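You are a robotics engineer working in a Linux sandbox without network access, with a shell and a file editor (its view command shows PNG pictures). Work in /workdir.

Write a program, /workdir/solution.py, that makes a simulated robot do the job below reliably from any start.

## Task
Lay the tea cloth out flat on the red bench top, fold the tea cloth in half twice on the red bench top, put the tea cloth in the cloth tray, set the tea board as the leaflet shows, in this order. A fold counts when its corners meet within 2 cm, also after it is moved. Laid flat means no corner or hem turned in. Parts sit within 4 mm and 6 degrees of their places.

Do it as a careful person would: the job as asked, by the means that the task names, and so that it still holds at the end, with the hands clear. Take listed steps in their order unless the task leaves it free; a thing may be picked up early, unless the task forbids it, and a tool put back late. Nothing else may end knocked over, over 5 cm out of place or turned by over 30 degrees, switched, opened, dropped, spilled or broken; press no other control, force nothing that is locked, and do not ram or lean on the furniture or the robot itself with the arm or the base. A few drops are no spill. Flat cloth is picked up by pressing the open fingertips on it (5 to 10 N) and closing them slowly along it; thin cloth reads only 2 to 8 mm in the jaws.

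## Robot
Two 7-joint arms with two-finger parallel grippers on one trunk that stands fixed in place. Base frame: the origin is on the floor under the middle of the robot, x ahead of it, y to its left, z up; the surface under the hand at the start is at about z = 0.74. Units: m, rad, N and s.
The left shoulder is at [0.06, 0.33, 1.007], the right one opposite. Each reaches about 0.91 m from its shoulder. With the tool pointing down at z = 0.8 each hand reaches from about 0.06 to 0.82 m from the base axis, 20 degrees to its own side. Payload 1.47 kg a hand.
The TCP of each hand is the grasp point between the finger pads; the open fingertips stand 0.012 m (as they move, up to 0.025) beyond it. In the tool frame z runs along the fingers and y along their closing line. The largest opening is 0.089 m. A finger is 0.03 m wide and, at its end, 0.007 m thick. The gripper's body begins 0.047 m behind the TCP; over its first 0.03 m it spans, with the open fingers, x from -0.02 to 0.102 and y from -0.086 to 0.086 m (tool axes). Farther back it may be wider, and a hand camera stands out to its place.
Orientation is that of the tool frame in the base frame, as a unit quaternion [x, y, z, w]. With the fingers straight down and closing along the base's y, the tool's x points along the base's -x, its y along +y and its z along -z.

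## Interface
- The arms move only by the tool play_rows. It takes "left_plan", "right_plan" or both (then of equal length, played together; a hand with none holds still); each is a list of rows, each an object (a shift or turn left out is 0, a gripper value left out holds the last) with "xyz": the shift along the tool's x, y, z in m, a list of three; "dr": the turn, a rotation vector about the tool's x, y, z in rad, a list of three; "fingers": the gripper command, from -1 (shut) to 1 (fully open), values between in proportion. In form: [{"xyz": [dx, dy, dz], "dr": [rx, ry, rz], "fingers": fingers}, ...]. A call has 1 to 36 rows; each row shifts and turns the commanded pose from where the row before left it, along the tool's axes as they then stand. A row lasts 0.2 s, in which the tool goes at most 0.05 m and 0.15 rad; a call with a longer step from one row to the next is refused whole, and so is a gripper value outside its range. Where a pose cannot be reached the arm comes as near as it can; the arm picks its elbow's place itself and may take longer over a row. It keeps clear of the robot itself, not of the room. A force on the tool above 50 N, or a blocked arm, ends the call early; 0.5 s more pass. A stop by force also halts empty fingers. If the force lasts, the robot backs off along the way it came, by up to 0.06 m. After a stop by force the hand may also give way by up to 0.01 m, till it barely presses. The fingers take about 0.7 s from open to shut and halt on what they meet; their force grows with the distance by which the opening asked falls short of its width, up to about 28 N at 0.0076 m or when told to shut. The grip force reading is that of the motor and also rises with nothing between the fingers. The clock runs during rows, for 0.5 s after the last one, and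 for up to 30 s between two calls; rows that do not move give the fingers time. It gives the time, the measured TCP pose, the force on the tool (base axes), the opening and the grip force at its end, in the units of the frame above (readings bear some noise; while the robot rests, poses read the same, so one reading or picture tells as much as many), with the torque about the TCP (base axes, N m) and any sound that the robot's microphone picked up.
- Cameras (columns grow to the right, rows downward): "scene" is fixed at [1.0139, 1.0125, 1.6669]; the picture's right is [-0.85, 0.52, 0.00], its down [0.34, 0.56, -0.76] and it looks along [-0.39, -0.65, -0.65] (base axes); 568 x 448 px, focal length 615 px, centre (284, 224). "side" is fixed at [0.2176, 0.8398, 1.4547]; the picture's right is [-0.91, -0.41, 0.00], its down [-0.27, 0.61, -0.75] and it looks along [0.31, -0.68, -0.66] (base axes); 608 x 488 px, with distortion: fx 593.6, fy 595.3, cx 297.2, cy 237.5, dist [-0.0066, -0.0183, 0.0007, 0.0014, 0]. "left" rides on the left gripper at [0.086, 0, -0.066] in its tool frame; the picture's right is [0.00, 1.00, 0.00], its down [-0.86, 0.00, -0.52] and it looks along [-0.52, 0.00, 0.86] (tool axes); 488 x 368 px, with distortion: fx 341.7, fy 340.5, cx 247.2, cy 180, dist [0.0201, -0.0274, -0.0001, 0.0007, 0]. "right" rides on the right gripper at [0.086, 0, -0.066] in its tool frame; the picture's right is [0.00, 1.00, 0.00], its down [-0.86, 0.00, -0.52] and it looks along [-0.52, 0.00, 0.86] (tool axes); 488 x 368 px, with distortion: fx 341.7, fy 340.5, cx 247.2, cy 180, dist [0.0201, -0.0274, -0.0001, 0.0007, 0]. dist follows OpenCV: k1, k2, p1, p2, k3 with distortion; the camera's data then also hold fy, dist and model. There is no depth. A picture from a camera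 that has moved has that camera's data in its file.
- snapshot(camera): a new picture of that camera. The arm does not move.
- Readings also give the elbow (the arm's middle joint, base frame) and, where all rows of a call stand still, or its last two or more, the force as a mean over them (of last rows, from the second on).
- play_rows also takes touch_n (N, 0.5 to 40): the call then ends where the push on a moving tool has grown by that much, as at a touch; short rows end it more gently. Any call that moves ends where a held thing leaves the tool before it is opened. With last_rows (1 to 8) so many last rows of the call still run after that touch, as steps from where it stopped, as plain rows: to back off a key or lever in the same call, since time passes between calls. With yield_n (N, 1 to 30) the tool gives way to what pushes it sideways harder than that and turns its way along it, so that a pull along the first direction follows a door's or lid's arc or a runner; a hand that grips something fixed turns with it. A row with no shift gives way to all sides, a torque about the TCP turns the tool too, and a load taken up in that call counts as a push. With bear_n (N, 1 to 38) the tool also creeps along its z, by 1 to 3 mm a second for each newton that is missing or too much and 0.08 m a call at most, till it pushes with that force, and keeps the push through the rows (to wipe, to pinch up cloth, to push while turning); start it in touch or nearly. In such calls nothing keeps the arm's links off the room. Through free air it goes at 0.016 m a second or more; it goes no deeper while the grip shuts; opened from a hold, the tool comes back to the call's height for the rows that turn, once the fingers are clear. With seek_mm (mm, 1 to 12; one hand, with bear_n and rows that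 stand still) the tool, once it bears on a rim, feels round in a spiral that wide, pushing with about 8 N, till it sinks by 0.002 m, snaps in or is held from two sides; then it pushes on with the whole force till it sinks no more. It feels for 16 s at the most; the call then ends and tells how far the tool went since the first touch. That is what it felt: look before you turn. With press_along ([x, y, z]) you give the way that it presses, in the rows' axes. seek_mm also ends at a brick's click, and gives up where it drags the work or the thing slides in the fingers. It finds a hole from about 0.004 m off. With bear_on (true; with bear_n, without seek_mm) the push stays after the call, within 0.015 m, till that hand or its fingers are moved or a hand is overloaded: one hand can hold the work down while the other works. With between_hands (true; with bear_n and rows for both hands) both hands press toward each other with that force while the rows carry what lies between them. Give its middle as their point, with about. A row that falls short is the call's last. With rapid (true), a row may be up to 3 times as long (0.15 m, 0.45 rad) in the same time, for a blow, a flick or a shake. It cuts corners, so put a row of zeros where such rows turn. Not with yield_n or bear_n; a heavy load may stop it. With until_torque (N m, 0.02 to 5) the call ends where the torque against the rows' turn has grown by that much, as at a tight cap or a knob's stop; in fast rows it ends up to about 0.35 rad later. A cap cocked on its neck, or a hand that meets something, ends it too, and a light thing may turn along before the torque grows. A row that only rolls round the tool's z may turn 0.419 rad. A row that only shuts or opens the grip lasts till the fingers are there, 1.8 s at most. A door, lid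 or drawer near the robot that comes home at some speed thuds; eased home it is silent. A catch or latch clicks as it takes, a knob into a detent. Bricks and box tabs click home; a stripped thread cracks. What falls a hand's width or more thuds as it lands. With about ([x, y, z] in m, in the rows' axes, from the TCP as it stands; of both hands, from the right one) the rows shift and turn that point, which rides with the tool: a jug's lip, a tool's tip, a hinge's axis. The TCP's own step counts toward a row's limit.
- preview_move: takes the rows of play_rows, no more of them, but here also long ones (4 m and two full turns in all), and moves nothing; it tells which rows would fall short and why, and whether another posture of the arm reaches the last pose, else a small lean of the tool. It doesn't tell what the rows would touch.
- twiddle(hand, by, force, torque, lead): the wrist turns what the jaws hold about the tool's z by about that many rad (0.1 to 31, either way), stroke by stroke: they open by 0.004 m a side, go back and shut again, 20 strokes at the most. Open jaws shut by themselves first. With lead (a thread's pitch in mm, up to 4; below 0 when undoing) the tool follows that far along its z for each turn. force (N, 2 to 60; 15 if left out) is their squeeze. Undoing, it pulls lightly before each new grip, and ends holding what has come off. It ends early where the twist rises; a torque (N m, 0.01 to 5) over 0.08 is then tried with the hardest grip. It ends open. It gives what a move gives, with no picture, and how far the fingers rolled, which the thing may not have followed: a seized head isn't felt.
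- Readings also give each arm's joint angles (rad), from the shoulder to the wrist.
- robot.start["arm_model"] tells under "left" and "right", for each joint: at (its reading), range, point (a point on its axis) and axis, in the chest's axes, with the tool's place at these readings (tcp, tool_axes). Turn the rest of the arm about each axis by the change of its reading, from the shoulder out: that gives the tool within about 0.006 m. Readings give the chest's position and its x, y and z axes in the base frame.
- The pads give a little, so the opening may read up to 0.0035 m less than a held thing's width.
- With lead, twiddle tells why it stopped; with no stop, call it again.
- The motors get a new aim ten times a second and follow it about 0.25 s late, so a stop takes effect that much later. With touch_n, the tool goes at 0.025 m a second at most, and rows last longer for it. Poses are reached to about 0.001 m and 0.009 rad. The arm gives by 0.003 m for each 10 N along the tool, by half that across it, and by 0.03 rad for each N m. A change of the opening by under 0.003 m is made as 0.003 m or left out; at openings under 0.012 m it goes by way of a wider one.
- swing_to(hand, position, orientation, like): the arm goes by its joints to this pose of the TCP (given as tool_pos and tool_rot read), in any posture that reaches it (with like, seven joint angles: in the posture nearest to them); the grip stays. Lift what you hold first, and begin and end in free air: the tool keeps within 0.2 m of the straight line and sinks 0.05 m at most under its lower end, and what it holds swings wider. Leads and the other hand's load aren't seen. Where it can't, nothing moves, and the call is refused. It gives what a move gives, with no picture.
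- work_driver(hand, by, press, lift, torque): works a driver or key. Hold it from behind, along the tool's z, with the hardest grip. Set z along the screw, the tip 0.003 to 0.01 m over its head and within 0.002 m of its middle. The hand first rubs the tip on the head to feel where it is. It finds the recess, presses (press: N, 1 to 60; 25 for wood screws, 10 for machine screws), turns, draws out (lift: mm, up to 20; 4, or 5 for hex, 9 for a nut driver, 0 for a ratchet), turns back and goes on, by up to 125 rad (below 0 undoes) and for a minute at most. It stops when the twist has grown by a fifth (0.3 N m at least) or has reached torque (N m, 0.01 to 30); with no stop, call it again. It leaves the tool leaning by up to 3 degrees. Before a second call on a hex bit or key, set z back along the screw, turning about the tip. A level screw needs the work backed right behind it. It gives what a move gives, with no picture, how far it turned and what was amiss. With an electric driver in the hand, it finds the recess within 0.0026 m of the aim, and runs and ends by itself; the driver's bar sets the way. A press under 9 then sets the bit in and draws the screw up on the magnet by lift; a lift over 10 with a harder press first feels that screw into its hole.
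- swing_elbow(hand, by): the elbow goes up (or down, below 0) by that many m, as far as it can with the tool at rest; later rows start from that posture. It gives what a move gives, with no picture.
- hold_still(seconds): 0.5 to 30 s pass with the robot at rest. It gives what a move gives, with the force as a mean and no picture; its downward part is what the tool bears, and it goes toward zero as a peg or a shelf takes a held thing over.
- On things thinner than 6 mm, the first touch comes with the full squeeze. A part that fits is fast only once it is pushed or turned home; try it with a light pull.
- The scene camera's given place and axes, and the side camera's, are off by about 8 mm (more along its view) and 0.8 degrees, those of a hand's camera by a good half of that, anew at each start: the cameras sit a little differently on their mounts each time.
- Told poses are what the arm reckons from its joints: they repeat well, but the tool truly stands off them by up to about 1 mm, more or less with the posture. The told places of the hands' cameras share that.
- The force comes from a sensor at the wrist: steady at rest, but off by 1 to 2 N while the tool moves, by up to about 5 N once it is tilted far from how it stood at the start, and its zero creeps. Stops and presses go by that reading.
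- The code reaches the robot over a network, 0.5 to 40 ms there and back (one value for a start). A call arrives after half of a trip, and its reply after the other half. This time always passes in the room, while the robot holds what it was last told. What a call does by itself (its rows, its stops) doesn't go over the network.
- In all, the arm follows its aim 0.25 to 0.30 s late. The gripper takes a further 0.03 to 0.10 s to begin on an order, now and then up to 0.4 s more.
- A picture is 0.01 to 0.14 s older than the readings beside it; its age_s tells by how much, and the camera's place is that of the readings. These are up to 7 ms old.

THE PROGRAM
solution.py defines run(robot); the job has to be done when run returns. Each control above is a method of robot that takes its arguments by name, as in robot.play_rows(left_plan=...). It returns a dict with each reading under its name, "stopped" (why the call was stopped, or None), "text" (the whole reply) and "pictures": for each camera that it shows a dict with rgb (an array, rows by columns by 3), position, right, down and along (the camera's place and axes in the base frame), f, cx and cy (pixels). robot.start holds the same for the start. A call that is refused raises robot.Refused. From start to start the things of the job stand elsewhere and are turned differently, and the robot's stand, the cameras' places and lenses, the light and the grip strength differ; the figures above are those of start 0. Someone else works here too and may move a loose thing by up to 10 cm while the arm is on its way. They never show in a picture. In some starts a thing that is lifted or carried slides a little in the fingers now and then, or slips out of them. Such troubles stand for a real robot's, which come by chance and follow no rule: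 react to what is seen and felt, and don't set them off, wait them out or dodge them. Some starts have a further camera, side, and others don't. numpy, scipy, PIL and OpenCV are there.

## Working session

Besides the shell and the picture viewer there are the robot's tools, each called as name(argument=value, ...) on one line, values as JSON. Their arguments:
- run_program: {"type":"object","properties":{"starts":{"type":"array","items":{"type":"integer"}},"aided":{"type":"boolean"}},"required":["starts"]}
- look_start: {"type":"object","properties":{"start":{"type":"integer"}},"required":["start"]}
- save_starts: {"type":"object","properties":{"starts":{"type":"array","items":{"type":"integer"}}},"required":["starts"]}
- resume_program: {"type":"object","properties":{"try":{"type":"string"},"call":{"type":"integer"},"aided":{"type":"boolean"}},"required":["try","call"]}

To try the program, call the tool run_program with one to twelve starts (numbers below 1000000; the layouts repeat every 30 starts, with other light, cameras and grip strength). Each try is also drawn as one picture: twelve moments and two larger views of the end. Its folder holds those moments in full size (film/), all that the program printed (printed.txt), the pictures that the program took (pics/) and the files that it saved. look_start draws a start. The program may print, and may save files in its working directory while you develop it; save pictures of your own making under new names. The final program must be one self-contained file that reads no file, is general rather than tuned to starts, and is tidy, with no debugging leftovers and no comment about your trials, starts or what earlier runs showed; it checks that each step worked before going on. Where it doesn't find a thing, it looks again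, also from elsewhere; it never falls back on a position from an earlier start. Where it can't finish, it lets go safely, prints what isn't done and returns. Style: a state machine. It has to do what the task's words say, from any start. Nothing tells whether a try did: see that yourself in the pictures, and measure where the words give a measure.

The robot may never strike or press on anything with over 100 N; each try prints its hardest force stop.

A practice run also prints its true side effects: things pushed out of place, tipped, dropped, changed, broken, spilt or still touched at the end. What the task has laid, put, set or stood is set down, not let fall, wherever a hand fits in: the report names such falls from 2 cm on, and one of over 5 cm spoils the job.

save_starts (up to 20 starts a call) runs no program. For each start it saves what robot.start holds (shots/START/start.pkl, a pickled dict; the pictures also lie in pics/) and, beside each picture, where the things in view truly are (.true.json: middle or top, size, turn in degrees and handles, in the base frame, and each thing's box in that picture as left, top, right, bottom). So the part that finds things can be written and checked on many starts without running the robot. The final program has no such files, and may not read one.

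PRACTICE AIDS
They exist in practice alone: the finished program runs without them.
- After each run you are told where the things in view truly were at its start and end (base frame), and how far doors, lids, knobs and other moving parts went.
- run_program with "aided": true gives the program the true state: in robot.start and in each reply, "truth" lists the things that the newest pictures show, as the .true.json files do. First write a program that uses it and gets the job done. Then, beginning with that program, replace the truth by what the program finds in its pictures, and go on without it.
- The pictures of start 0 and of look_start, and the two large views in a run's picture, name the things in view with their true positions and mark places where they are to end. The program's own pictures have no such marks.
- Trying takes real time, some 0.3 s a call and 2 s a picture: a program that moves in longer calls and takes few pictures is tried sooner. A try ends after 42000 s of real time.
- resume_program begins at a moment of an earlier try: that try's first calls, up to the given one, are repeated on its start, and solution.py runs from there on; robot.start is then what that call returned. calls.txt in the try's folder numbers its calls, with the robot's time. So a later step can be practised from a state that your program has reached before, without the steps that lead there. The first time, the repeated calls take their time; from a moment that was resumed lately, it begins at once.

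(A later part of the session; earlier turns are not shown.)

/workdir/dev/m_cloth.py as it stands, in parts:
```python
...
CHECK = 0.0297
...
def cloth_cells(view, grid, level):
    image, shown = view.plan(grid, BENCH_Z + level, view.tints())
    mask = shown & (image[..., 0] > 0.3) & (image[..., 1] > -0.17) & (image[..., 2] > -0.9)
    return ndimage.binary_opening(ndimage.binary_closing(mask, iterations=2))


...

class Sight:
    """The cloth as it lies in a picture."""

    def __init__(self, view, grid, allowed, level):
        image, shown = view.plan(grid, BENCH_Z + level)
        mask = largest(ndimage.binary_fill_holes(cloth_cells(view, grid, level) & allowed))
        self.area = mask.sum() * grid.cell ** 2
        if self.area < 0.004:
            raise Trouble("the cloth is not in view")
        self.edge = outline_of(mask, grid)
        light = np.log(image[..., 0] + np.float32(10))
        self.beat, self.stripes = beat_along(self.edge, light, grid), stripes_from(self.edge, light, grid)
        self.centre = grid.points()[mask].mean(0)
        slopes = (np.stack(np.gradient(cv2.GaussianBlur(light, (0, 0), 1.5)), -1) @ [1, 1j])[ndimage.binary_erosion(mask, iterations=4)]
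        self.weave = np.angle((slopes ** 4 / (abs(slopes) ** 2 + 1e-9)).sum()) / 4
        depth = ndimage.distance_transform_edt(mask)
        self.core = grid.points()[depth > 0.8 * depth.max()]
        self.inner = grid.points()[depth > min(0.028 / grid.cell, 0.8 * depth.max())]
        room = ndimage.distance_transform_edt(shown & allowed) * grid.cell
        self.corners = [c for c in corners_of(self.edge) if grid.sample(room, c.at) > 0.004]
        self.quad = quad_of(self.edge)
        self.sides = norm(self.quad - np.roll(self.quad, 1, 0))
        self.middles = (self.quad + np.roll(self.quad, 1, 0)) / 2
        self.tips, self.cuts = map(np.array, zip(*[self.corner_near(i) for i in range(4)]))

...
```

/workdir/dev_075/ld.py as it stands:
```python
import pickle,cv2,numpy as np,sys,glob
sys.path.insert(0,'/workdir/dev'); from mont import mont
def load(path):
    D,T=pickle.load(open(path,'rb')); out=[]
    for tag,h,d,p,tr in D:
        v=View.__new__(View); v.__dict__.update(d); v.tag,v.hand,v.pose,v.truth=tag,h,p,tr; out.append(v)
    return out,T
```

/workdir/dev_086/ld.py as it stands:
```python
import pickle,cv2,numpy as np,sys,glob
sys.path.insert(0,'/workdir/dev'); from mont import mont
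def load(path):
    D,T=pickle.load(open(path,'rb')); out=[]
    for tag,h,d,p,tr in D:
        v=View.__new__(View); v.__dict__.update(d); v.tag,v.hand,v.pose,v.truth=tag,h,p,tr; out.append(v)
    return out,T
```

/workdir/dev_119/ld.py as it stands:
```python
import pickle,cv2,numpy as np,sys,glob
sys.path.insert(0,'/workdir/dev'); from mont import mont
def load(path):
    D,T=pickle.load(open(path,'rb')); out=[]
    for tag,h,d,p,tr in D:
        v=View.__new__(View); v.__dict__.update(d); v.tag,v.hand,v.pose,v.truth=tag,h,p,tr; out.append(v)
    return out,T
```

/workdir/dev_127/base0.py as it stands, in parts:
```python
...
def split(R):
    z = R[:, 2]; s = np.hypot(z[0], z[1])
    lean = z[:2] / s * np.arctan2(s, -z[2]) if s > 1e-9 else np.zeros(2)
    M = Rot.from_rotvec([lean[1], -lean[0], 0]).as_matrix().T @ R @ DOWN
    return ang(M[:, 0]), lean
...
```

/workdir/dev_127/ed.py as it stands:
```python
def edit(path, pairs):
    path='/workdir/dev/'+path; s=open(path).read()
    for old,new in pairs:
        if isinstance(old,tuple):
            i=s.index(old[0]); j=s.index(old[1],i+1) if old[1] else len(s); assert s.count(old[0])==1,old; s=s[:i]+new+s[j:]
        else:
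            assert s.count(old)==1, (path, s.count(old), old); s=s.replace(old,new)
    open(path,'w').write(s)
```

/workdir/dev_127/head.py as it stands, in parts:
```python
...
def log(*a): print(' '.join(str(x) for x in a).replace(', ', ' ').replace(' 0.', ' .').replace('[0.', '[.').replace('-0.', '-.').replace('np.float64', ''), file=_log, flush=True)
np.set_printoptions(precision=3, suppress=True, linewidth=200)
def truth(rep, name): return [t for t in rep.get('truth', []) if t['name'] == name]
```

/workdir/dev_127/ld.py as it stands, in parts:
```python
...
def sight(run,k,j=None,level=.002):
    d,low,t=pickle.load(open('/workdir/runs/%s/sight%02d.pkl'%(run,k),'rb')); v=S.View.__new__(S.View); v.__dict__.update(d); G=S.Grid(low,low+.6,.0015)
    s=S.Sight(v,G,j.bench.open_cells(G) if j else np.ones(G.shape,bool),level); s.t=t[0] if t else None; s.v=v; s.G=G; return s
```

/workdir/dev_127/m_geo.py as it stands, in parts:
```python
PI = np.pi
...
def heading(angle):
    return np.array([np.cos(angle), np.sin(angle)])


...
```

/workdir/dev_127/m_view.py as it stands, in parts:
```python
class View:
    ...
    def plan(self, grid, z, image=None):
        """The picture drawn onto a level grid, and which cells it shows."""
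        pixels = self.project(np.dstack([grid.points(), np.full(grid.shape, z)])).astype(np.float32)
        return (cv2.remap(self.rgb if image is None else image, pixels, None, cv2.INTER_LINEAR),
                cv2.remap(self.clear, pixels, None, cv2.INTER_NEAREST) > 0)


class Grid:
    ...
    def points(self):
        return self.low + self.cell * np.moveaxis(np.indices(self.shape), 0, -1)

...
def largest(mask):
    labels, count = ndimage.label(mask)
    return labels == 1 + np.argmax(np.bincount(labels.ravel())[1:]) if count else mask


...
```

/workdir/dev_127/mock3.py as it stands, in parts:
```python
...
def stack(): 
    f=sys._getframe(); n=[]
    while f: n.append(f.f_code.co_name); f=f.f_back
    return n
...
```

```bash
cd /workdir; cat dev/m_job.py; cat dev/sc.py; cat dev/ld.py; cat dev/x_dbg.py; cat dev/e30.py dev/e47.py dev/mk.sh
```

```text
class Job:
    """The state machine. Each state is a method that returns the name of the next one."""

    STEPS = ("lay the cloth flat", "fold the cloth twice", "put the cloth in the tray", "set the tea board")
    STATES = {  # how often a state may be entered, and the state that follows if it goes wrong
        "wake": (3, "wake"), "clear": (30, "survey"), "survey": (20, "survey"), "shift_heap": (4, "survey"),
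        "judge": (250, "survey"), "slide_heap": (30, "judge"), "draw_hem": (40, "judge"), "lay_anew": (40, "judge"),
        "tow": (70, "judge"), "scrape": (50, "judge"), "smooth": (50, "judge"), "turn_over": (12, "judge"), "shake_out": (16, "judge"),
        "fold": (7, "judge"), "stow": (9, "survey"), "judge_tray": (10, "survey"), "set_board": (50, "survey")}
    MEANS = {  # from how large a share of the cloth on which means are tried in turn, while none gets it further
        0.8: "smooth scrape smooth scrape smooth scrape smooth scrape smooth lay_anew " * 3,
        0.6: "scrape tow scrape lay_anew scrape tow lay_anew draw_hem lay_anew",
        0.0: "lay_anew draw_hem lay_anew draw_hem lay_anew draw_hem lay_anew"}

    def __init__(self, robot):
        self.arms = Arms(robot)
        self.bench = Bench(self.arms)
        self.parts = Parts(self.arms, self.bench)
        self.spreader = Spreader(self.arms, self.bench)
        self.folder = Folder(self.arms, self.bench)
        self.done, self.tries = 0, Counter()
        self.cloth_at = self.sight = None
        self.start_afresh(0.0)

    def start_afresh(self, share):
        """Forgets which means were tried, as the cloth lies in a new way."""
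        self.best_share, self.lately, self.towed = share, Counter(), []
        if share < 0.6:
            self.trailed = []

    def work(self):
        state = "wake"
        state = dbg(restore, self, state)
        while state:
            dbg(enter, self, state)
            most, fallback = self.STATES[state]
            self.tries[state] += 1
            self.lately[state] += 1
            if self.tries[state] > most:
                break
            try:
                state = getattr(self, state)()
            except (Trouble, ValueError, IndexError) as trouble:
                print("%s: %s" % (state, trouble))
                dbg(trouble_log, self, trouble)
                self.let_go()
                state = fallback
        self.let_go()
        if self.done < len(self.STEPS):
            print("Not done: " + ", ".join(self.STEPS[self.done:]))

    def let_go(self):
        """Frees both hands and takes them to their places of rest."""
        for _ in range(3):
            try:
                if self.bench.zone is not None:
                    self.spreader.let_go()
                self.arms.park(HANDS)
                return
            except Trouble as trouble:
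                dbg(log, "TROUBLE in let_go", trouble)
                print("letting go: %s" % trouble)
                self.arms.untangle()

    def wake(self):
        for hand in HANDS:
            self.arms.swing(hand, HOME[hand])
        self.bench.survey()
        self.bench.calibrate()
        self.bench.choose_zone()
        dbg(log, "zone", self.bench.zone, "near", self.bench.near, "far", self.bench.far, "parts", len(self.bench.loose))
        return "clear"

    def survey(self):
        self.bench.survey()
        return "set_board" if self.done >= 3 else "clear"

    def clear(self):
        """Moves one part out of the way of the cloth."""
        bench, folded = self.bench, self.done == 2

        def cost(places):
            hindrance = bench.hindrance(places, folded, 0.012)
            return (norm(places - part.at) + 0.4 * (reach("left", places) > 0.68) + 9 * (bench.tray.distance(places) < 0.1)
                    + np.where(hindrance < bench.hindrance(part.at, folded) - 0.5, 10 * hindrance, np.inf))

        blocking = sorted((part for part in bench.loose if bench.hindrance(part.at, folded) > folded), key=lambda part: bench.hindrance(part.at, folded))
        for part in blocking:
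            if self.parts.move_aside(part, cost):
                return "clear"
        for hand in HANDS:
            self.parts.retire(hand)
        self.cloth_at = bench.heap_middle()
        if self.cloth_at is None:
            return "judge_tray"
        bench.clutter &= ~bench.heap
        hidden = len(bench.loose) < len(SEATS) and not self.tries["judge"] and not self.tries["shift_heap"]
        stuck = not folded and self.tries["shift_heap"] < 3 and any(bench.off_zone(part.at) < -0.04 for part in blocking)
        return "shift_heap" if hidden or stuck else "judge"

    def shift_heap(self):
        """Takes the cloth off parts that it hides or hems in."""
        sight = self.spreader.look("left", self.cloth_at, 0.45)
        self.arms.park(["left"])
        self.spreader.shift_heap(sight)
        return "survey"

    def judge(self):
        """Looks how the cloth lies, and picks the means to get it flat."""
        sight = self.sight = self.spreader.look("left", self.cloth_at, 0.53)
        self.arms.park(["left"])
        self.cloth_at, share = sight.centre, sight.open_share()
        if sight.is_stack():
            return "stow" if self.done == 2 else "shake_out"
        if not self.best_share - 0.2 < share < self.best_share + 0.03:
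            self.start_afresh(share)
        if norm(sight.centre - self.cloth_place()) > (0.045 if share < 0.33 else 0.15 if share < 0.6 else 0.105) and self.lately["slide_heap"] < 2:
            return "slide_heap"
        self.done = int(sight.is_flat())
        if self.done:
            return "fold" if share > 0.99 or self.lately["smooth"] > 1 else "smooth"
        sharp = share > 0.8 and sight.cuts.max() < BLUNT and self.lately["smooth"] < 2
        barred = {"smooth": sight.cuts.max() > 0.07, "scrape": sharp or not sight.tucks([]),
                  "lay_anew": not self.spreader.hem_grips(sight), "turn_over": not self.spreader.hem_grips(sight, [-1])}
        due = Counter()
        for state in next(means for least, means in self.MEANS.items() if share > least).split():
            due[state] += 1
            if self.lately[state] < due[state] and not barred.get(state):
                return state
        return "shake_out"

    def cloth_place(self):
        """Where the cloth should lie: a heap to one side, so that there is room to draw it out."""
        return self.bench.zone + np.array([-0.01, 0.08]) * (self.sight.open_share() < 0.33)

    def slide_heap(self):
        if self.spreader.slide_heap(self.sight, self.cloth_place()):
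            self.cloth_at = self.bench.zone
        return "judge"

    def draw_hem(self):
        if self.spreader.draw_hem(self.sight, self.lately["draw_hem"] - 1):
            self.cloth_at = self.bench.zone
        return "judge"

    def tow(self):
        way = self.spreader.tow(self.sight, self.towed)
        if way is not None:
            self.towed.append(way)
            self.cloth_at = self.bench.zone
        return "judge"

    def scrape(self):
        self.cloth_at, self.trailed = self.bench.zone, []
        self.towed = self.spreader.scrape(self.sight, self.towed)
        return "judge"

    def shake_out(self):
        """Lifts the cloth by one spot, each time by another, and lays it down loosely for a new beginning."""
        self.start_afresh(0.0)
        self.done, self.cloth_at = 0, self.sight.centre
        hand = self.spreader.take_up(self.sight, 2.4 * self.tries["shake_out"])
        self.cloth_at = self.bench.zone
        self.spreader.put_down(hand, self.bench.zone, 0.17)
        return "judge"

    def lay_anew(self):
        self.cloth_at = self.bench.zone
        options = self.spreader.hem_grips(self.sight, trailed=self.trailed)
        lay = options[0 if self.sight.open_share() > 0.75 else (self.lately["lay_anew"] - 1) % len(options)]
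        self.trailed = self.trailed[-4:] + [lay]
        self.spreader.lay_anew(lay)
        turn = np.arccos(lay.trail) - lay.bearing
        self.trailed = [old._replace(bearing=old.bearing + turn) for old in self.trailed]
        return "judge"

    def turn_over(self):
        self.cloth_at, self.trailed = self.bench.zone, []
        self.spreader.turn_over(self.spreader.hem_grips(self.sight, [-1])[0].grips)
        return "judge"

    def smooth(self):
        self.spreader.smooth(self.sight)
        return "judge"

    def fold(self):
        self.start_afresh(0.0)
        self.cloth_at = self.folder.fold_second(self.folder.take_side(self.folder.fold_first(self.sight)))
        sight = self.folder.look("left", self.cloth_at, 0.35, 0.008)
        dbg(log, "notch %.3f" % sight.corner_gap(0))
        if not sight.is_folded(0):
            raise Trouble("the folds are not clean")
        self.done = 2
        return "stow"

    def stow(self):
        """Draws the folded cloth into the tray, unless a part has to be moved out of its way first."""
        bench = self.bench
        bench.find_tray()
        sight = self.folder.look("left", self.cloth_at, 0.35, 0.008)
        self.cloth_at = sight.centre
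        if not sight.is_stack():
            raise Trouble("the folds are not clean")
        tail, edge = sight.middles[np.argsort(sight.middles[:, 0])[[0, -1]]]
        bench.track = bench.tow_track(tail, angle_of(edge - tail), 10)
        if self.lately["stow"] == 1 and any(bench.off_track(part.at) < -0.02 for part in bench.loose):
            self.arms.park(["left"])
            return "survey"
        self.folder.stow(edge, *bench.track)
        return "judge_tray"

    def judge_tray(self):
        """Looks whether the cloth lies in the tray with its corners together; if not, it is taken out again."""
        self.bench.find_tray()
        tray = self.bench.tray
        sight = self.sight = self.folder.look("left", tray.centre, 0.35, 0.013, tray)
        self.arms.park(["left"])
        dbg(log, "notch %.3f" % sight.corner_gap(self.bench.track[1][-1]))
        if self.done < 2:
            return "shake_out"
        self.done = 3 if sight.is_folded(self.bench.track[1][-1]) and tray.distance(sight.edge).max() < 0.008 else 0
        return "survey"

    def set_board(self):
        """Checks the board, and brings the next part of the leaflet nearer to it or sets it."""
        bench = self.bench
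        view = self.parts.review_board()
        seat = next((seat for seat in SEATS if seat not in bench.seated), None)
        if seat is None:
            self.done = 4
            return None
        bench.loose = [part for part in bench.loose if not part.base]
        bench.loose += self.parts.strays(view, seat)
        parts = sorted((part for part in bench.loose if part.kind is seat.kind), key=lambda part: (-part.base, norm(part.at - bench.board.centre)))
        if not parts:
            raise Trouble("the %s is not in view" % seat.kind.name)
        if not self.parts.bring_near(parts[0], seat):
            self.parts.seat(parts[0], seat)
        return "set_board"
from ld import *
import re,time
ims=[]
for a in sys.argv[1:]:
    r,ks=a.split(':'); run=r.replace('.','_start'); j,_=load(states(run)[-1])
    txt=open('/workdir/runs/%s/log.txt'%run).read()
    for k in map(int,ks.split(',')):
        t=re.findall(r'> \w+ call \d+ t (\S+)',txt.split(' o%d sides'%k)[0])[-1]; j,_=load('/workdir/runs/%s/state%.1f.pkl'%(run,float(t)))
        s=sight(run,k,j); G=s.G; im=s.v.plan(G,S.BENCH_Z+.002)[0][::-1,::-1,::-1].copy()
        px=lambda p: tuple(np.round(np.array(G.shape)-1-(p[:2]-G.low)/G.cell).astype(int)[::-1].tolist())
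        for i,p in enumerate(np.array(s.t['own_corners'])): cv2.circle(im,px(p),3,(0,255,255),-1)
        def drag(ways,w):
            for h,c in(('left',(255,128,0)),('right',(0,0,255))):
                cv2.polylines(im,[np.array([px(p) for p in ways[h]])],False,c); cv2.circle(im,px(ways[h][0]),5,c,2)
        j.spreader.drag=drag; t0=time.time(); print(a,k,end=' '); j.spreader.scrape(s,[]); 
        cv2.putText(im,'%s o%d %.1fs'%(r,k,time.time()-t0),(5,15),0,.5,(255,255,255),1); ims.append(im[:400,:400])
while len(ims)%6: ims.append(ims[0]*0)
cv2.imwrite('/workdir/view/a.png',cv2.resize(np.vstack([np.hstack(ims[i:i+6]) for i in range(0,len(ims),6)]),None,fx=.8,fy=.8,interpolation=cv2.INTER_AREA))
"""loads a saved state into a Job without a robot"""
import sys,pickle,os,glob; sys.path.insert(0,'/workdir')
import numpy as np,cv2
start=pickle.load(open('/workdir/shots/0/start.pkl','rb'))
import solution as S
class R:
    class Refused(Exception): pass
    start=start
def states(run): return sorted(glob.glob('/workdir/runs/%s/state*.pkl'%run),key=lambda f: float(f.split('state')[-1][:-4]))
def load(f):
    j=S.Job(R()); state,n,j.arms.mounts,j.arms.rest,B,keep=pickle.load(open(f,'rb'))
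    j.bench.__dict__.update({k:S.full_state(v) for k,v in B.items()}); j.__dict__.update(keep); j.bench.seated=j.bench.seated or {}
    return j,state
def draw(b,extra=None,k=2):
    C=S.MAP.points(); im=np.zeros(S.MAP.shape+(3,),np.uint8); im[b.top]=(60,60,120)
    im[b.top&(b.hindrance(C,False)>0)]=(90,90,170)
    if extra is not None: im[extra]=(60,140,60)
    im[b.clutter]=(200,200,200)
    for box,c in((b.board,(0,200,230)),(b.tray,(30,80,130)),(b.leaflet,(255,255,255))): im[box.distance(C)<0]=c
    for p in b.loose: im[S.norm(C-p.at)<p.kind.radius]=(200,200,0) if b.hindrance(p.at,False)==0 else (0,0,255)
    return cv2.resize(im[::-1,::-1][:,:360],None,fx=k,fy=k,interpolation=cv2.INTER_NEAREST)
def sight(run,k,j=None,level=.002):
    d,low,t=pickle.load(open('/workdir/runs/%s/sight%02d.pkl'%(run,k),'rb')); v=S.View.__new__(S.View); v.__dict__.update(d); G=S.Grid(low,low+.6,.0015)
    s=S.Sight(v,G,j.bench.open_cells(G) if j else np.ones(G.shape,bool),level); s.t=t[0] if t else None; s.v=v; s.G=G; return s
NAME = {'tasting cup': 'cup', 'brewing pot': 'pot', 'tea strainer': 'strainer', 'pot lid': 'lid', 'leaf caddy': 'caddy'}
def dbg(f, *args): return f(*args)
def save_o(im):
    save_o.n += 1; cv2.imwrite('o%02d.png' % save_o.n, im)
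save_o.n = 0
def cl(a):
    t = truth(a.shot, 'tea cloth')
    if t: log('   cloth', np.array(t[0]['own_corners']).tolist(), 'open', t[0]['lies_open'], 'top', t[0]['top_z'])
    return np.array(t[0]['own_corners']) if t else None
def st(a, tag, hs=HANDS):
    l = a.last
    log('  ', tag, *[f"| {h[0]} {a.tip(h)} w{l[h+'_width']}" for h in hs], (l['stopped'] or '')[:20])
def scene(a):
    a.shot = a.robot.snapshot(camera='scene'); return cl(a)
def true_part(a, kind, at):
    T = [t for t in a.shot.get('truth', []) if NAME.get(t['name']) == kind.name]
    return min(T, key=lambda t: norm(np.array(t['centre'][:2]) - at)) if T else None
def part_error(a, part, tag, fresh=False):
    if fresh: save_o(a.view('left' if a.pose('left')[2] < 1 else 'right').rgb[..., ::-1])
    t = true_part(a, part.kind, part.at)
    if not fresh and (not t or norm(part.at - t['centre'][:2]) < 0.002): return
    log(' ', part.kind.name, part.at, tag, t and (np.round(1000 * (part.at - t['centre'][:2]), 1), t['tilt'], t['foot_top_z']), 't', a.last['time'])
def held_error(a, part, at):
    v = a.view('left'); t = true_part(a, part.kind, at); save_o(v.rgb[..., ::-1])
    pickle.dump((v.__dict__, part.kind.name, at, a.pose('left'), a.shot.get('truth')), open('held%02d.pkl' % save_o.n, 'wb'))
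    log('   held', t and (np.round(1000 * (t['centre'][:2] - at), 1), t['tilt'], t['foot_top_z']), 'q', np.round(a.last['left_joint angles'], 1))
def show_sight(self, v, s, G):
    a = self.arms; t = truth(a.shot, 'tea cloth'); C = np.array(t[0]['own_corners']) if t else None
    pickle.dump((v.__dict__, G.low, t), open('sight%02d.pkl' % (save_o.n + 1), 'wb'))
    im = v.plan(G, BENCH_Z + 0.002)[0][::-1, ::-1, ::-1].copy()
    def px(p): return tuple(np.round(np.array(G.shape) - 1 - (p[:2] - G.low) / G.cell).astype(int)[::-1].tolist())
    for k in s.corners:
        for e, l in k.hems: cv2.line(im, px(k.at), px(k.at + e * l), (0, 255, 0) if k.skew < 0.22 else (255, 128, 0), 1)
    if C is not None:
        for k, q in enumerate(C): cv2.circle(im, px(q), 4, (0, 255, 255), 1); cv2.putText(im, str(k), px(q + 0.005), 0, 0.5, (0, 255, 255), 1)
        t = truth(a.shot, 'tea cloth')[0]
        cv2.putText(im, 'open %.2f top %.3f A %.2f' % (t['lies_open'], t['top_z'], s.area / .295 ** 2), (5, 390), 0, 0.6, (0, 255, 255), 1)
    mm = lambda x: np.round(1000 * np.asarray(x)).astype(int)
    save_o(im); log('  o%d' % save_o.n, 'sides', mm(s.sides), 'area %.3f' % (s.area / .295 ** 2), 'cuts', mm(s.cuts), 'dent', mm(s.dent()), 'true', C is not None and (t['lies_open'], mm(norm(C - np.roll(C, 1, 0))), mm(norm(C[:2] - C[2:]))))
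    if C is not None and norm(C - C[0]).max() < 0.08: spread(a, '     ')
def pick_pairs(self, sight, pairs, skip):
    t = truth(self.arms.shot, 'tea cloth') if hasattr(self.arms, 'shot') else None
    if not t: return pairs
    C = np.array(t[0]['own_corners'])[:, :2]
    log('pairs', skip, [['%d/%d' % (np.argmin(norm(C - c)), 1000 * norm(C - c).min()) for c in p] for p in pairs])
    return pairs
def stow_depth(d): return d
def fold_path(path, length): return path
def variant():
    f = '/workdir/dev/variant.txt'; n = int(open(f).read())
    if 'runs' in os.getcwd(): open(f, 'w').write(str(n + 1))
    log('variant', n); return n
def spread(a, tag=''):
    t = truth(a.shot, 'tea cloth')
    if not t: return log(tag, 'not seen')
    C = np.array(t[0]['own_corners']); D = C[:, None] - C[None]
    log(tag, 'max2d %.0f max3d %.0f' % (1000 * norm(D[..., :2]).max(), 1000 * norm(D).max()), np.round(1000 * (C - [*C.mean(0)[:2], .74])).astype(int).tolist(), 'top', t[0]['top_z'])
def side_shot(a, h, tag=''):
    v = a.view(h); spread(a, tag); save_o(cv2.resize(v.rgb[:300, 60:428, ::-1], (400, 326)))
def top_shot(a, h, p, tag='', d=0.3):
    a.move({h: view_pose(above(p, 0), d, PI, hand=h)}, width=OPEN); v = a.view(h); spread(a, tag)
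    G = Grid(np.asarray(p) - 0.13, np.asarray(p) + 0.13, 0.0008); im = v.plan(G, BENCH_Z + 0.005)[0][::-1, ::-1, ::-1].copy()
    for t in truth(a.shot, 'tea cloth'):
        for k, q in enumerate(np.array(t['own_corners'])):
            q = v.ground(v.project(q), BENCH_Z + 0.005); px = tuple(np.round(np.array(G.shape) - 1 - (q[:2] - G.low) / G.cell).astype(int)[::-1].tolist())
            cv2.circle(im, px, 2, (0, 255, 255), -1); cv2.putText(im, str(k), (px[0] + 3, px[1] - 3), 0, 0.4, (0, 255, 255), 1)
    save_o(im); return v
def scene_spread(a, tag):
    a.shot = a.robot.snapshot(camera='scene'); spread(a, tag)
def trouble_log(job, e):
    a = job.arms; log('TROUBLE', e, a.pose('left')[:3], a.pose('right')[:3], 'call', a.robot.n)
    if not isinstance(e, Trouble):
        import traceback; log(traceback.format_exc()[-700:])
def save_board(P, v):
    pickle.dump((v.__dict__, tuple(P.bench.board), P.arms.shot.get('truth')), open('board%02d.pkl' % len(P.bench.seated), 'wb'))
class Counted:
    """Counts the calls, so that the log names resume points."""
    def __init__(self, robot): self.robot, self.start, self.Refused, self.n = robot, robot.start, robot.Refused, 0
    def __getattr__(self, name):
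        def call(**k):
            self.n += 1
            r = getattr(self.robot, name)(**k)
            if 'right_elbow' in r and r['right_elbow'][1] < -0.47: log('ELBOW', self.n, np.array(r['right_elbow']), np.array(r['right_joint angles'][:3]), np.array(r['right_tool_pos']))
            return r
        return call
def flat_state(x):
    if isinstance(x, Part): return ('Part', x.kind.name, x.at, x.base)
    if isinstance(x, Box): return ('Box',) + tuple(x)
    if isinstance(x, list): return [flat_state(y) for y in x]
    if isinstance(x, dict): return {SEATS.index(k): flat_state(y) for k, y in x.items()}
    return x
def full_state(x):
    if isinstance(x, list): return [full_state(y) for y in x]
    if isinstance(x, dict): return {SEATS[k]: full_state(y) for k, y in x.items()}
    if isinstance(x, tuple) and not isinstance(x[0], str): return x
    if isinstance(x, tuple) and x[0] == 'Part': return Part([k for k in KINDS if k.name == x[1]][0], *x[2:])
    if isinstance(x, tuple) and x[0] == 'Box': return Box(*x[1:])
    return x
def enter(job, state):
    import time
    a = job.arms; log('>', state, 'call', a.robot.n, 't', a.last['time'], 'wall', int(time.time() - enter.t0))
    keep = {k: v for k, v in job.__dict__.items() if isinstance(v, (str, int, float, np.ndarray, dict))}
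    pickle.dump((state, a.robot.n, a.mounts, a.rest, {k: flat_state(v) for k, v in job.bench.__dict__.items() if k != 'arms'}, keep), open('state%.1f.pkl' % a.last['time'], 'wb'))
    if job.done >= globals().get('STOP_DONE', 9) or state in STOP_AT or a.last['time'] - enter.__dict__.setdefault('s0', a.last['time']) > CAP: raise SystemExit
import time, glob
enter.t0 = time.time(); log('clock', time.strftime('%H:%M:%S'))
def restore(job, state):
    t = job.arms.last['time']
    if t < 1: return state
    F = sorted(glob.glob('/workdir/runs/*_start%d/state*.pkl' % START), key=lambda f: (round(abs(float(f.split('state')[-1][:-4]) - t), 1), f))
    state, job.arms.robot.n, job.arms.mounts, job.arms.rest, B, keep = pickle.load(open(F[0], 'rb')); log('restored', F[0], t)
    job.bench.__dict__.update({k: full_state(v) for k, v in B.items()}); job.__dict__.update(keep); job.tries = Counter(take_up=1); job.lately = Counter(); job.bench.seated = job.bench.seated or {}; job.bench.__dict__.setdefault('track', job.bench.tow_track(job.bench.fold + [-0.129, 0.074], 0, 1))
    global STOP_AT; STOP_AT = RESUMED_STOP; globals().get('on_resume', id)(job)
    return RESUME.get(state, state)
def run(robot):
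    try: Job(Counted(robot)).work()
    except SystemExit: pass
    except Exception:
        import traceback; log(traceback.format_exc()[-900:])
def stow_profile(to_go, h, l): return h, l
def stow_moves(self, poses, to_go): self.arms.move({'left': poses[1:]}, step=0.02)
def right_shot(a, p, tag, yaw=1.0, d=0.3):
    a.move({'right': view_pose(above(p, 0.01), d, yaw, -0.45, 'right')}, width=OPEN); v = a.view('right'); spread(a, tag)
    c = v.project(above(p, 0.01)).astype(int).clip([130, 100], [358, 268]); save_o(cv2.resize(v.rgb[c[1] - 100:c[1] + 100, c[0] - 130:c[0] + 130, ::-1], (520, 400), interpolation=cv2.INTER_CUBIC))
def tow_sides(b): return range(4)

def stroke_force(f): return f
STOP_AT, RESUME, CAP, CORNER_SHOTS, RESUMED_STOP = (), {'fold': 'judge'}, 2500, False, ()
STOP_AT, RESUME, CAP, CORNER_SHOTS, RESUMED_STOP = ('fold', 'tow'), {'fold': 'judge'}, 750, False, ()
#!/bin/bash
cd /workdir/dev; cat head.py m_geo.py m_arm.py m_view.py m_bench.py m_parts.py m_cloth.py m_job.py x_dbg.py "$@" > ../solution.py; python3 -m py_compile ../solution.py && rm -rf ../__pycache__
python3 /workdir/dev/names.py
```

```bash
cd /workdir
cat > dev/wv.py <<'E'
from ld import *
import re
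ims=[]
for a in sys.argv[1:]:
    r,ks=a.split(':'); run=r.replace('.','_start')
    for k in map(int,ks.split(',')):
        s=sight(run,k); G=s.G; im,shown=s.v.plan(G,S.BENCH_Z+.002)
        mask=S.largest(S.ndimage.binary_fill_holes(S.cloth_cells(s.v,G,.002)))
        light=np.log(im[...,0]+np.float32(10)); inner=S.ndimage.binary_erosion(mask,iterations=3)
        P=G.points()[inner]; L=light[inner]-light[inner].mean()
        A=np.radians(np.arange(0,180,1.0))
        pw=np.array([abs((L*np.exp(2j*np.pi*(P@S.heading(x))/S.CHECK)).mean()) for x in A])
        tot=pw[:90]+pw[90:]
        C=np.array(s.t['own_corners'])[:,:2]; d=C-np.roll(C,1,0); tr=np.degrees(np.angle(((d@[1,1j])**4).sum())/4)%90
        print(r,k,'fft',tot.argmax(),'%.2f'%(tot.max()/np.median(tot)),'grad %.0f'%(np.degrees(s.weave)%90),'true %.0f'%tr)
E
python3 dev/wv.py 128.374:4 128.397:6 128.348:6 128.390:7,9 130.374:4 124.378:13 124.390:18 124.374:13,16,18,21 128.365:10 124.377:7 124.384:9
```

```text
clock 04:06:49
128.374 4 fft 5 8.50 grad 50 true 89
128.397 6 fft 8 16.02 grad 49 true 1
128.348 6 fft 4 28.84 grad 49 true 3
128.390 7 fft 89 33.02 grad 44 true 86
128.390 9 fft 8 23.02 grad 54 true 5
130.374 4 fft 2 15.97 grad 42 true 88
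124.378 13 fft 1 43.83 grad 46 true 1
124.390 18 fft 1 43.99 grad 46 true 1
124.374 13 fft 88 26.23 grad 41 true 88
124.374 16 fft 89 48.94 grad 45 true 89
124.374 18 fft 89 27.02 grad 43 true 88
124.374 21 fft 89 32.49 grad 43 true 86
128.365 10 fft 85 16.63 grad 42 true 85
124.377 7 fft 1 20.17 grad 45 true 88
124.384 9 fft 5 19.18 grad 48 true 1
```

```bash
cd /workdir/dev; python3 - <<'E'
from ed import edit
edit('m_cloth.py',[
("""        slopes = (np.stack(np.gradient(cv2.GaussianBlur(light, (0, 0), 1.5)), -1) @ [1, 1j])[ndimage.binary_erosion(mask, iterations=4)]
        self.weave = np.angle((slopes ** 4 / (abs(slopes) ** 2 + 1e-9)).sum()) / 4
""","""        self.weave = weave_of(grid.points()[mask][::3], light[mask][::3])
"""),
("""class Sight:
""",'''def weave_of(points, light):
    """The bearing of the check's stripes, within a quarter turn."""
    bearings = np.radians(np.arange(180))
    waves = np.exp(2j * PI / CHECK * points @ [np.cos(bearings), np.sin(bearings)])
    return bearings[abs((light - light.mean()) @ waves).reshape(2, -1).sum(0).argmax()]


class Sight:
''')])
E
./mk.sh e47.py; cd ..; python3 dev/sc.py 128.374:4 128.397:6 128.348:6 128.390:7,9 130.374:4 124.378:13 124.390:18 124.374:13,16,18,21 128.365:10 124.377:7 124.384:9
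```

```text
clock 04:07:15
128.374:4 4 tucks [(22 3.0 31) (11 -3.1 11) (20 -2.9 40) (18 -1.6 32) (10 -1.4 19) (27 -1.2 40) (19 -.2 35) (29 .1 29) (26 1.1 114) (98 1.2 111) (37 1.5 42)]
scrape 1.2 depth .111 cost 1.55 turn 1.48
128.397:6 6 tucks [(15 -3.1 15) (13 -1.6 38) (9 -1.5 13) (16 -.2 38) (34 .0 34) (10 .4 11) (68 1.2 69)]
scrape 1.2 depth .069 cost 1.56 turn 1.43
128.348:6 6 tucks [(9 -1.6 9) (12 -1.5 11) (12 .0 12) (29 1.2 29) (11 1.7 11)]
scrape 1.2 depth .029 cost 1.43 turn 1.50
128.390:7,9 7 tucks [(5 -1.6 9) (26 1.4 26)]
scrape 1.4 depth .026 cost 1.33 turn 1.59
128.390:7,9 9 tucks [(42 -.2 42) (22 .1 15) (4 1.7 9)]
scrape -.2 depth .042 cost 13.24 turn -3.28
scrape .1 depth .015 cost 2.58 turn 3.00
130.374:4 4 tucks [(11 -1.6 23) (11 -.2 36) (7 .0 11) (27 1.3 42) (36 1.5 36) (16 2.1 46) (46 2.3 62)]
scrape 2.3 depth .062 cost 27.48 turn 1.54
scrape 1.5 depth .036 cost 1.29 turn 1.54
124.378:13 13 tucks [(12 -.9 19) (10 2.2 18)]
scrape -.9 depth .019 cost 31.11 turn -3.16
scrape 2.2 depth .018 cost 27.60 turn 1.55
124.390:18 18 tucks [(15 .6 20) (11 1.0 18)]
scrape .6 depth .020 cost 29.32 turn -3.16
scrape 1.0 depth .018 cost 1.66 turn 1.55
124.374:13,16,18,21 13 tucks [(13 -1.9 36) (25 -1.6 41) (11 -.1 12) (59 1.6 42)]
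scrape 1.6 depth .042 cost 1.24 turn 1.61
124.374:13,16,18,21 16 tucks [(10 -.2 10) (15 .2 15) (38 2.5 38) (8 -3.1 8)]
scrape 2.5 depth .038 cost .76 turn .02
124.374:13,16,18,21 18 tucks [(12 -.2 13) (15 1.5 15) (38 2.4 43)]
scrape 2.4 depth .043 cost 28.68 turn .02
scrape 1.5 depth .015 cost 1.29 turn 1.59
124.374:13,16,18,21 21 tucks [(30 -1.8 30) (7 1.6 10) (8 2.8 17) (11 3.1 10)]
scrape -1.8 depth .030 cost 6.54 turn -1.55
scrape 3.1 depth .010 cost .03 turn .02
128.365:10 10 tucks [(9 -1.8 21) (20 -1.5 39) (16 -.2 16) (38 1.2 38) (36 1.5 24) (13 -3.0 20)]
scrape 1.2 depth .038 cost 1.44 turn 1.66
124.377:7 7 tucks [(15 -1.7 15) (18 -.0 17) (8 .1 8) (17 .9 47) (32 1.0 45) (16 1.7 16) (8 3.1 9)]
scrape 1.0 depth .045 cost 1.95 turn 1.55
124.384:9 9 tucks [(24 -1.6 23) (9 -1.2 12) (49 -.5 49) (11 1.6 11)]
scrape -.5 depth .049 cost 15.13 turn 3.05
scrape -1.6 depth .023 cost 1.38 turn -1.66
```

View /workdir/view/a.png

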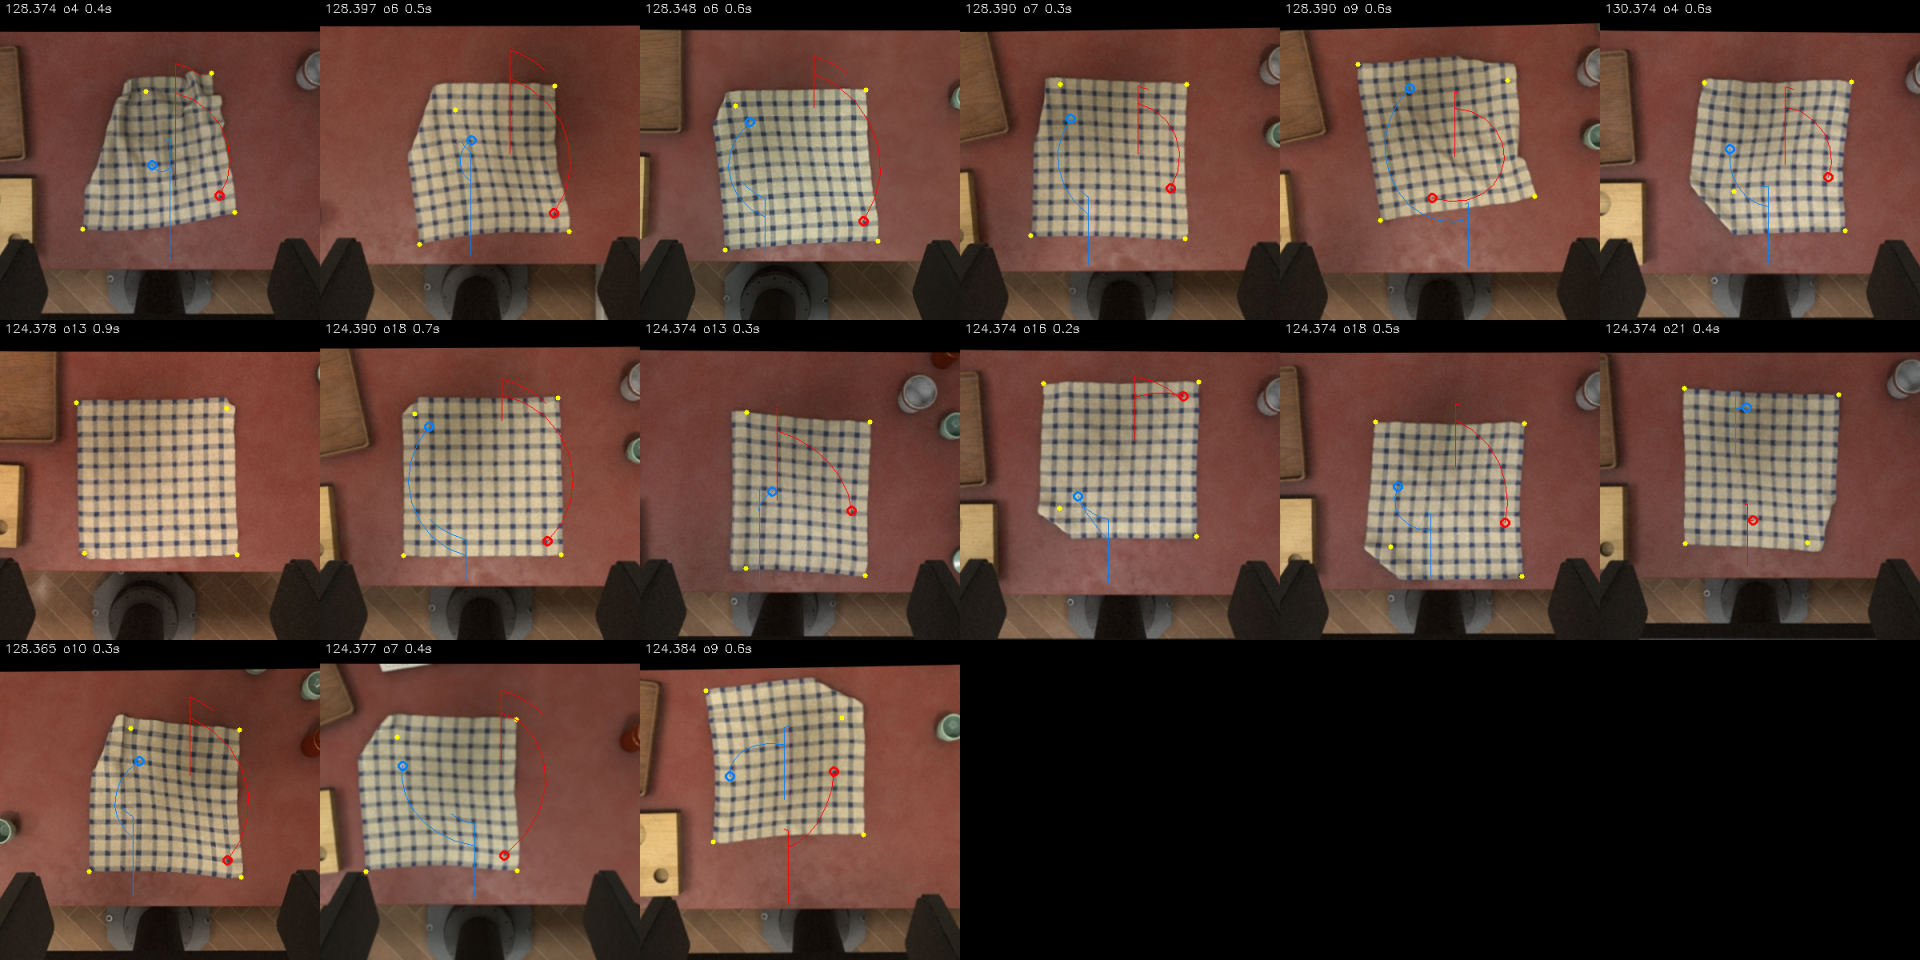

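```bash
cd /workdir; cat dev/m_geo.py; grep -n "def gaps" -A22 dev/m_bench.py; grep -n "def surroundings" -A16 dev/m_bench.py; grep -n "def off_zone" -A30 dev/m_bench.py
```

```text
PI = np.pi
HANDS = ("left", "right")
OTHER = {"left": "right", "right": "left"}
SIDE = {"left": 1.0, "right": -1.0}
SHOULDER = {"left": np.array([0.06, 0.33, 1.007]), "right": np.array([0.06, -0.33, 1.007])}
BENCH_Z = 0.74
OPEN = 0.089
UPPER_ARM, FOREARM = 0.298, 0.351
CAMERA_AT = np.array([0.086, 0.0, -0.066])
CAMERA_AXES = np.array([[0, 1, 0], [-0.855, 0, -0.518], [-0.518, 0, 0.855]]).T
CAMERA_TILT = 0.545
HAND_BALLS = np.array([  # x, y, z in the tool frame and radius
    [0, 0, 0.005, 0.022], [0, 0.03, -0.055, 0.04], [0, -0.03, -0.055, 0.04], [0, 0, -0.11, 0.058],
    [-0.03, 0, -0.11, 0.035], [0.088, 0, -0.072, 0.03], [0, 0, -0.18, 0.05], [0, 0, -0.25, 0.06]])


class Trouble(Exception):
    """A step did not come out as it should."""


def wrap(angle):
    return (angle + PI) % (2 * PI) - PI


def norm(v):
    return np.linalg.norm(v, axis=-1)


def unit(v):
    return np.asarray(v, float) / max(norm(v), 1e-12)


def heading(angle):
    return np.array([np.cos(angle), np.sin(angle)])


def angle_of(v):
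    return float(np.arctan2(v[1], v[0]))


def across(v):
    return np.array([-v[1], v[0]])


def turned(v, angle):
    return np.asarray(v, float) @ np.array([heading(angle), across(heading(angle))])


def above(xy, height):
    return np.array([xy[0], xy[1], BENCH_Z + height])


def tip_length(width):
    """How far the fingertips stand beyond the TCP at an opening."""
    return np.sqrt(0.055 ** 2 - (width / 2 - 0.009) ** 2) - 0.030


def finger_command(width):
    return float(np.clip(2 * width / OPEN - 1, -1, 1))


# A pose is [x, y, z, yaw, lean x, lean y]. The hand's camera looks along the yaw, the
# jaws close across it, and the lean is the way in which the fingers tip from straight down.

def rotation(pose):
    lean = Rot.from_rotvec([pose[5], -pose[4], 0]).as_matrix()
    return lean @ Rot.from_euler("z", pose[3]).as_matrix() @ np.diag([-1.0, 1.0, -1.0])


def attitude(R):
    """The yaw and the lean of a tool that is turned so."""
    lean = unit(R[:2, 2]) * np.arctan2(norm(R[:2, 2]), -R[2, 2])
    return angle_of(-(Rot.from_rotvec([lean[1], -lean[0], 0]).as_matrix().T @ R)[:, 0]), lean


def easy_yaw(hand, point):
    """The yaw at which the last joint stands in the middle of its range."""
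    return angle_of(point[:2] - SHOULDER[hand][:2]) + PI


def twist(hand, point, yaw):
    return wrap(yaw - easy_yaw(hand, point))


def flange_of(hand, pose):
    """Where the last joint is, seen from the shoulder."""
    return pose[:3] - 0.2467 * rotation(pose)[:, 2] - SHOULDER[hand]


def wrist_distance(hand, pose):
    z, flange = rotation(pose)[:, 2], flange_of(hand, pose)
    return norm(flange - 0.076 * unit(flange - z * (flange @ z)))


def reach(hand, xy):
    return norm(np.asarray(xy)[..., :2] - SHOULDER[hand][:2])


def pose_at(hand, point, yaw, lean=(0, 0), beyond=0.0):
    """The pose with the spot `beyond` the TCP at a point, leaning outward if the reach needs it."""
    point = np.asarray(point, float)
    outward = unit(point[:2] - SHOULDER[hand][:2])
    for extra in np.arange(0, 0.9, 0.01):
        pose = np.r_[point, yaw, np.add(lean, extra * outward)]
        pose[:3] -= beyond * rotation(pose)[:, 2]
        if wrist_distance(hand, pose) < 0.636:
            break
    return pose


def view_pose(target, distance, yaw, tilt=CAMERA_TILT, hand=None):
    """The pose that aims a hand's camera at a target. The full tilt looks straight down; with
    the hand named, it looks as much aslant as keeps the wrist in reach and away from the shoulder."""
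    outward = unit(target[:2] - SHOULDER[hand][:2]) if hand else 0
    for extra in sorted(np.arange(-0.6, 0.9, 0.02), key=abs):
        pose = np.r_[0, 0, 0, yaw, extra * outward - tilt * heading(yaw)]
        pose[:3] = target - rotation(pose) @ (CAMERA_AT + distance * CAMERA_AXES[:, 2])
        if not hand or wrist_distance(hand, pose) < 0.63 and norm(flange_of(hand, pose)[:2]) > 0.28:
            break
    return pose


def hand_shape(width):
    """Balls that cover the hand at an opening: x, y, z in the tool frame and radius."""
    finger = [(x, y, z, radius) for x in (-0.01, 0, 0.01)
              for y, z, radius in ((0.0035, tip_length(width) - 0.004, 0.005), (0.005, 0.003, 0.006), (0.009, -0.018, 0.009))]
    finger += [(0, 0.018, -0.042, 0.017), (0, 0.02, -0.065, 0.022)]
    return np.array([(x, side * (width / 2 + y), z, radius) for x, y, z, radius in finger for side in (-1, 1)]
                    + [(0, 0, -0.085, 0.038), (0.05, 0, -0.073, 0.025), (0.085, 0, -0.073, 0.026), (0, 0, -0.13, 0.06), (0, 0, -0.2, 0.06)])


def placed(poses, shape):
    return np.array([pose[:3] + shape[:, :3] @ rotation(pose).T for pose in poses])


def arm_balls(hand, pose, elbow=None):
    """The centres and radii of balls that cover an arm. An elbow that isn't given points upward."""
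    R, shoulder = rotation(pose), SHOULDER[hand]
    centres = pose[:3] + HAND_BALLS[:, :3] @ R.T
    inward = unit(shoulder - centres[-1])
    wrist = centres[-1] + 0.076 * unit(inward - R[:, 2] * (inward @ R[:, 2]))
    if elbow is None:
        way, length = unit(wrist - shoulder), norm(wrist - shoulder)
        along = np.clip((UPPER_ARM ** 2 - FOREARM ** 2 + length ** 2) / (2 * length), -UPPER_ARM, UPPER_ARM)
        elbow = shoulder + along * way + np.sqrt(UPPER_ARM ** 2 - along ** 2) * unit([0, 0, 1] - way * way[2])
    links = np.vstack([np.linspace(wrist, elbow, 7), np.linspace(elbow, shoulder, 5)[1:]])
    return np.vstack([centres, links]), np.r_[HAND_BALLS[:, 3], np.full(len(links), 0.062)]


def arm_gap(poses):
    """The room between the two arms."""
    (a, ra), (b, rb) = (arm_balls(hand, poses[hand]) for hand in HANDS)
    return (norm(a[:, None] - b[None]) - ra[:, None] - rb[None]).min()
324:    def gaps(self, poses, width, skip=()):
325-        """The room that a hand has at each pose."""
326-        shape = hand_shape(width)
327-        centres = placed(poses, shape)
328-        distances, heights = self.surroundings(centres, skip)
329-        return (np.hypot(np.maximum(distances, 0), np.maximum(centres[..., 2:] - BENCH_Z - heights, 0)).min(-1) - shape[:, 3]).min(-1)
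330-
331-    def inset(self, points):
332-        """How far points are within the edges of the bench top."""
333-        return np.minimum(points[..., 0] - self.near, np.minimum(points[..., 1] - self.ends[0], self.ends[1] - points[..., 1]))
334-
335-    def take_board(self, box):
336-        """Keeps a newly seen place of the board, the same way round as before."""
337-        flip = self.board is not None and np.cos(box.yaw - self.board.yaw) < 0
338-        self.board = box._replace(yaw=wrap(box.yaw + PI * flip))
339-        for seat, part in self.seated.items():
340-            part.at = self.place_of(seat)
341-
342-    def place_of(self, seat):
343-        return self.board.place(RECESSES[seat.recess, :2])
344-
345-    def board_pose(self, height, turn=0.0, tilt=0.28):
346-        """A pose with the left camera over the board, so that it sees none of its sides."""
310:    def surroundings(self, points, skip=()):
311-        """The level distance from points to each thing on the bench, and the things' heights."""
312-        parts = [part for part in self.loose + list(self.seated.values()) if part not in skip]
313-        discs = [[*part.at, part.kind.radius, part.base + part.kind.rim + 0.008 * (part.kind is LID)] for part in parts]
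314-        discs += [[*part.at, LID.width / 2, part.base + LID.height] for part in parts if part.kind is LID]
315-        discs += [[*cell, 0.014, 0.06 if cell[0] < 0.85 else 0.15] for cell in MAP.points()[::4, ::4][self.clutter[::4, ::4]]]
316-        discs = np.array(discs + [[2, 0, 0, 0]])
317-        points = np.asarray(points)[..., :2]
318-        boxes = [(self.board, BOARD_TOP), (self.tray, TRAY_TOP)] + [
319-            (self.leaflet._replace(size=LEAFLET_SIZE * [1, 1 - low]), LEAFLET_TOP * (low + 0.25)) for low in (0, 0.25, 0.5, 0.75)]
320-        distances = np.concatenate([norm(points[..., None, :] - discs[:, :2]) - discs[:, 2],
321-                                    np.stack([box.distance(points) for box, _ in boxes], -1)], -1)
322-        return distances, np.r_[discs[:, 3], [height for _, height in boxes]]
323-
324-    def gaps(self, poses, width, skip=()):
325-        """The room that a hand has at each pose."""
326-        shape = hand_shape(width)
262:    def off_zone(self, points):
263-        """How far points are from where the cloth and the hands need room till it is folded."""
264-        heap = self.zone if self.heap_middle() is None else self.heap_middle()
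265-        boxes = (Box(self.zone - [0.05, 0], 0, np.array([0.59, 0.53])), Box(self.fold - [0.035, 0.25], 0, np.array([0.24, 0.2])),
266-                 Box((heap + self.zone) / 2, angle_of(heap - self.zone), np.array([norm(heap - self.zone), 0.28])))
267-        return np.min([box.distance(points) for box in boxes], axis=0)
268-
269-    def hindrance(self, points, folded, margin=0.0):
270-        """How much parts at these points are in the way: greatly if of the next step, a little if of another one."""
271-        now, later = (self.off_zone(points), self.off_track(points))[::-1 if folded else 1]
272-        return np.where(now < margin, 2 + 30 * (margin - now), later < margin)
273-
274-    def off_track(self, points):
275-        """How far parts at these points are from the way of the folded cloth to the tray."""
276-        places, yaws = self.track
277-        middles = np.vstack([places + far * np.c_[np.cos(yaws), np.sin(yaws)] for far in (0.04, 0.11)])
278-        return spatial.KDTree(middles[self.tray.distance(middles) > -0.02]).query(points)[0] - 0.135
279-
280-    def tow_track(self, tail, yaw, heed):
281-        """A smooth way along which the folded cloth can be drawn into the tray: places of its trailing edge, and headings.
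282-        The more heed it takes of the parts, the further it goes round them."""
283-        share = np.linspace(0, 1, 36)[:, None]
284-        weights = np.hstack([(1 - share) ** 3, 3 * share * (1 - share) ** 2, 3 * share ** 2 * (1 - share), share ** 3])
285-        outline = np.array([(x, y) for x in (0, 0.05, 0.1, 0.15) for y in (-0.075, 0, 0.075)])
286-        options = []
287-        for side, askew, first, last in product(range(4), (-0.12, 0, 0.12), *[(0.04, 0.07, 0.1, 0.14, 0.2, 0.28, 0.38)] * 2):
288-            inward = heading(self.tray.yaw + side * PI / 2 + askew)
289-            end = self.tray.centre - (0.063 - 0.05 * abs(askew)) * inward
290-            places = weights @ np.array([tail, tail + first * heading(yaw), end - last * inward, end])
291-            steps = places[2:] - places[:-2]
292-            yaws = np.unwrap(np.r_[yaw, np.arctan2(steps[:, 1], steps[:, 0]), angle_of(inward)])
```

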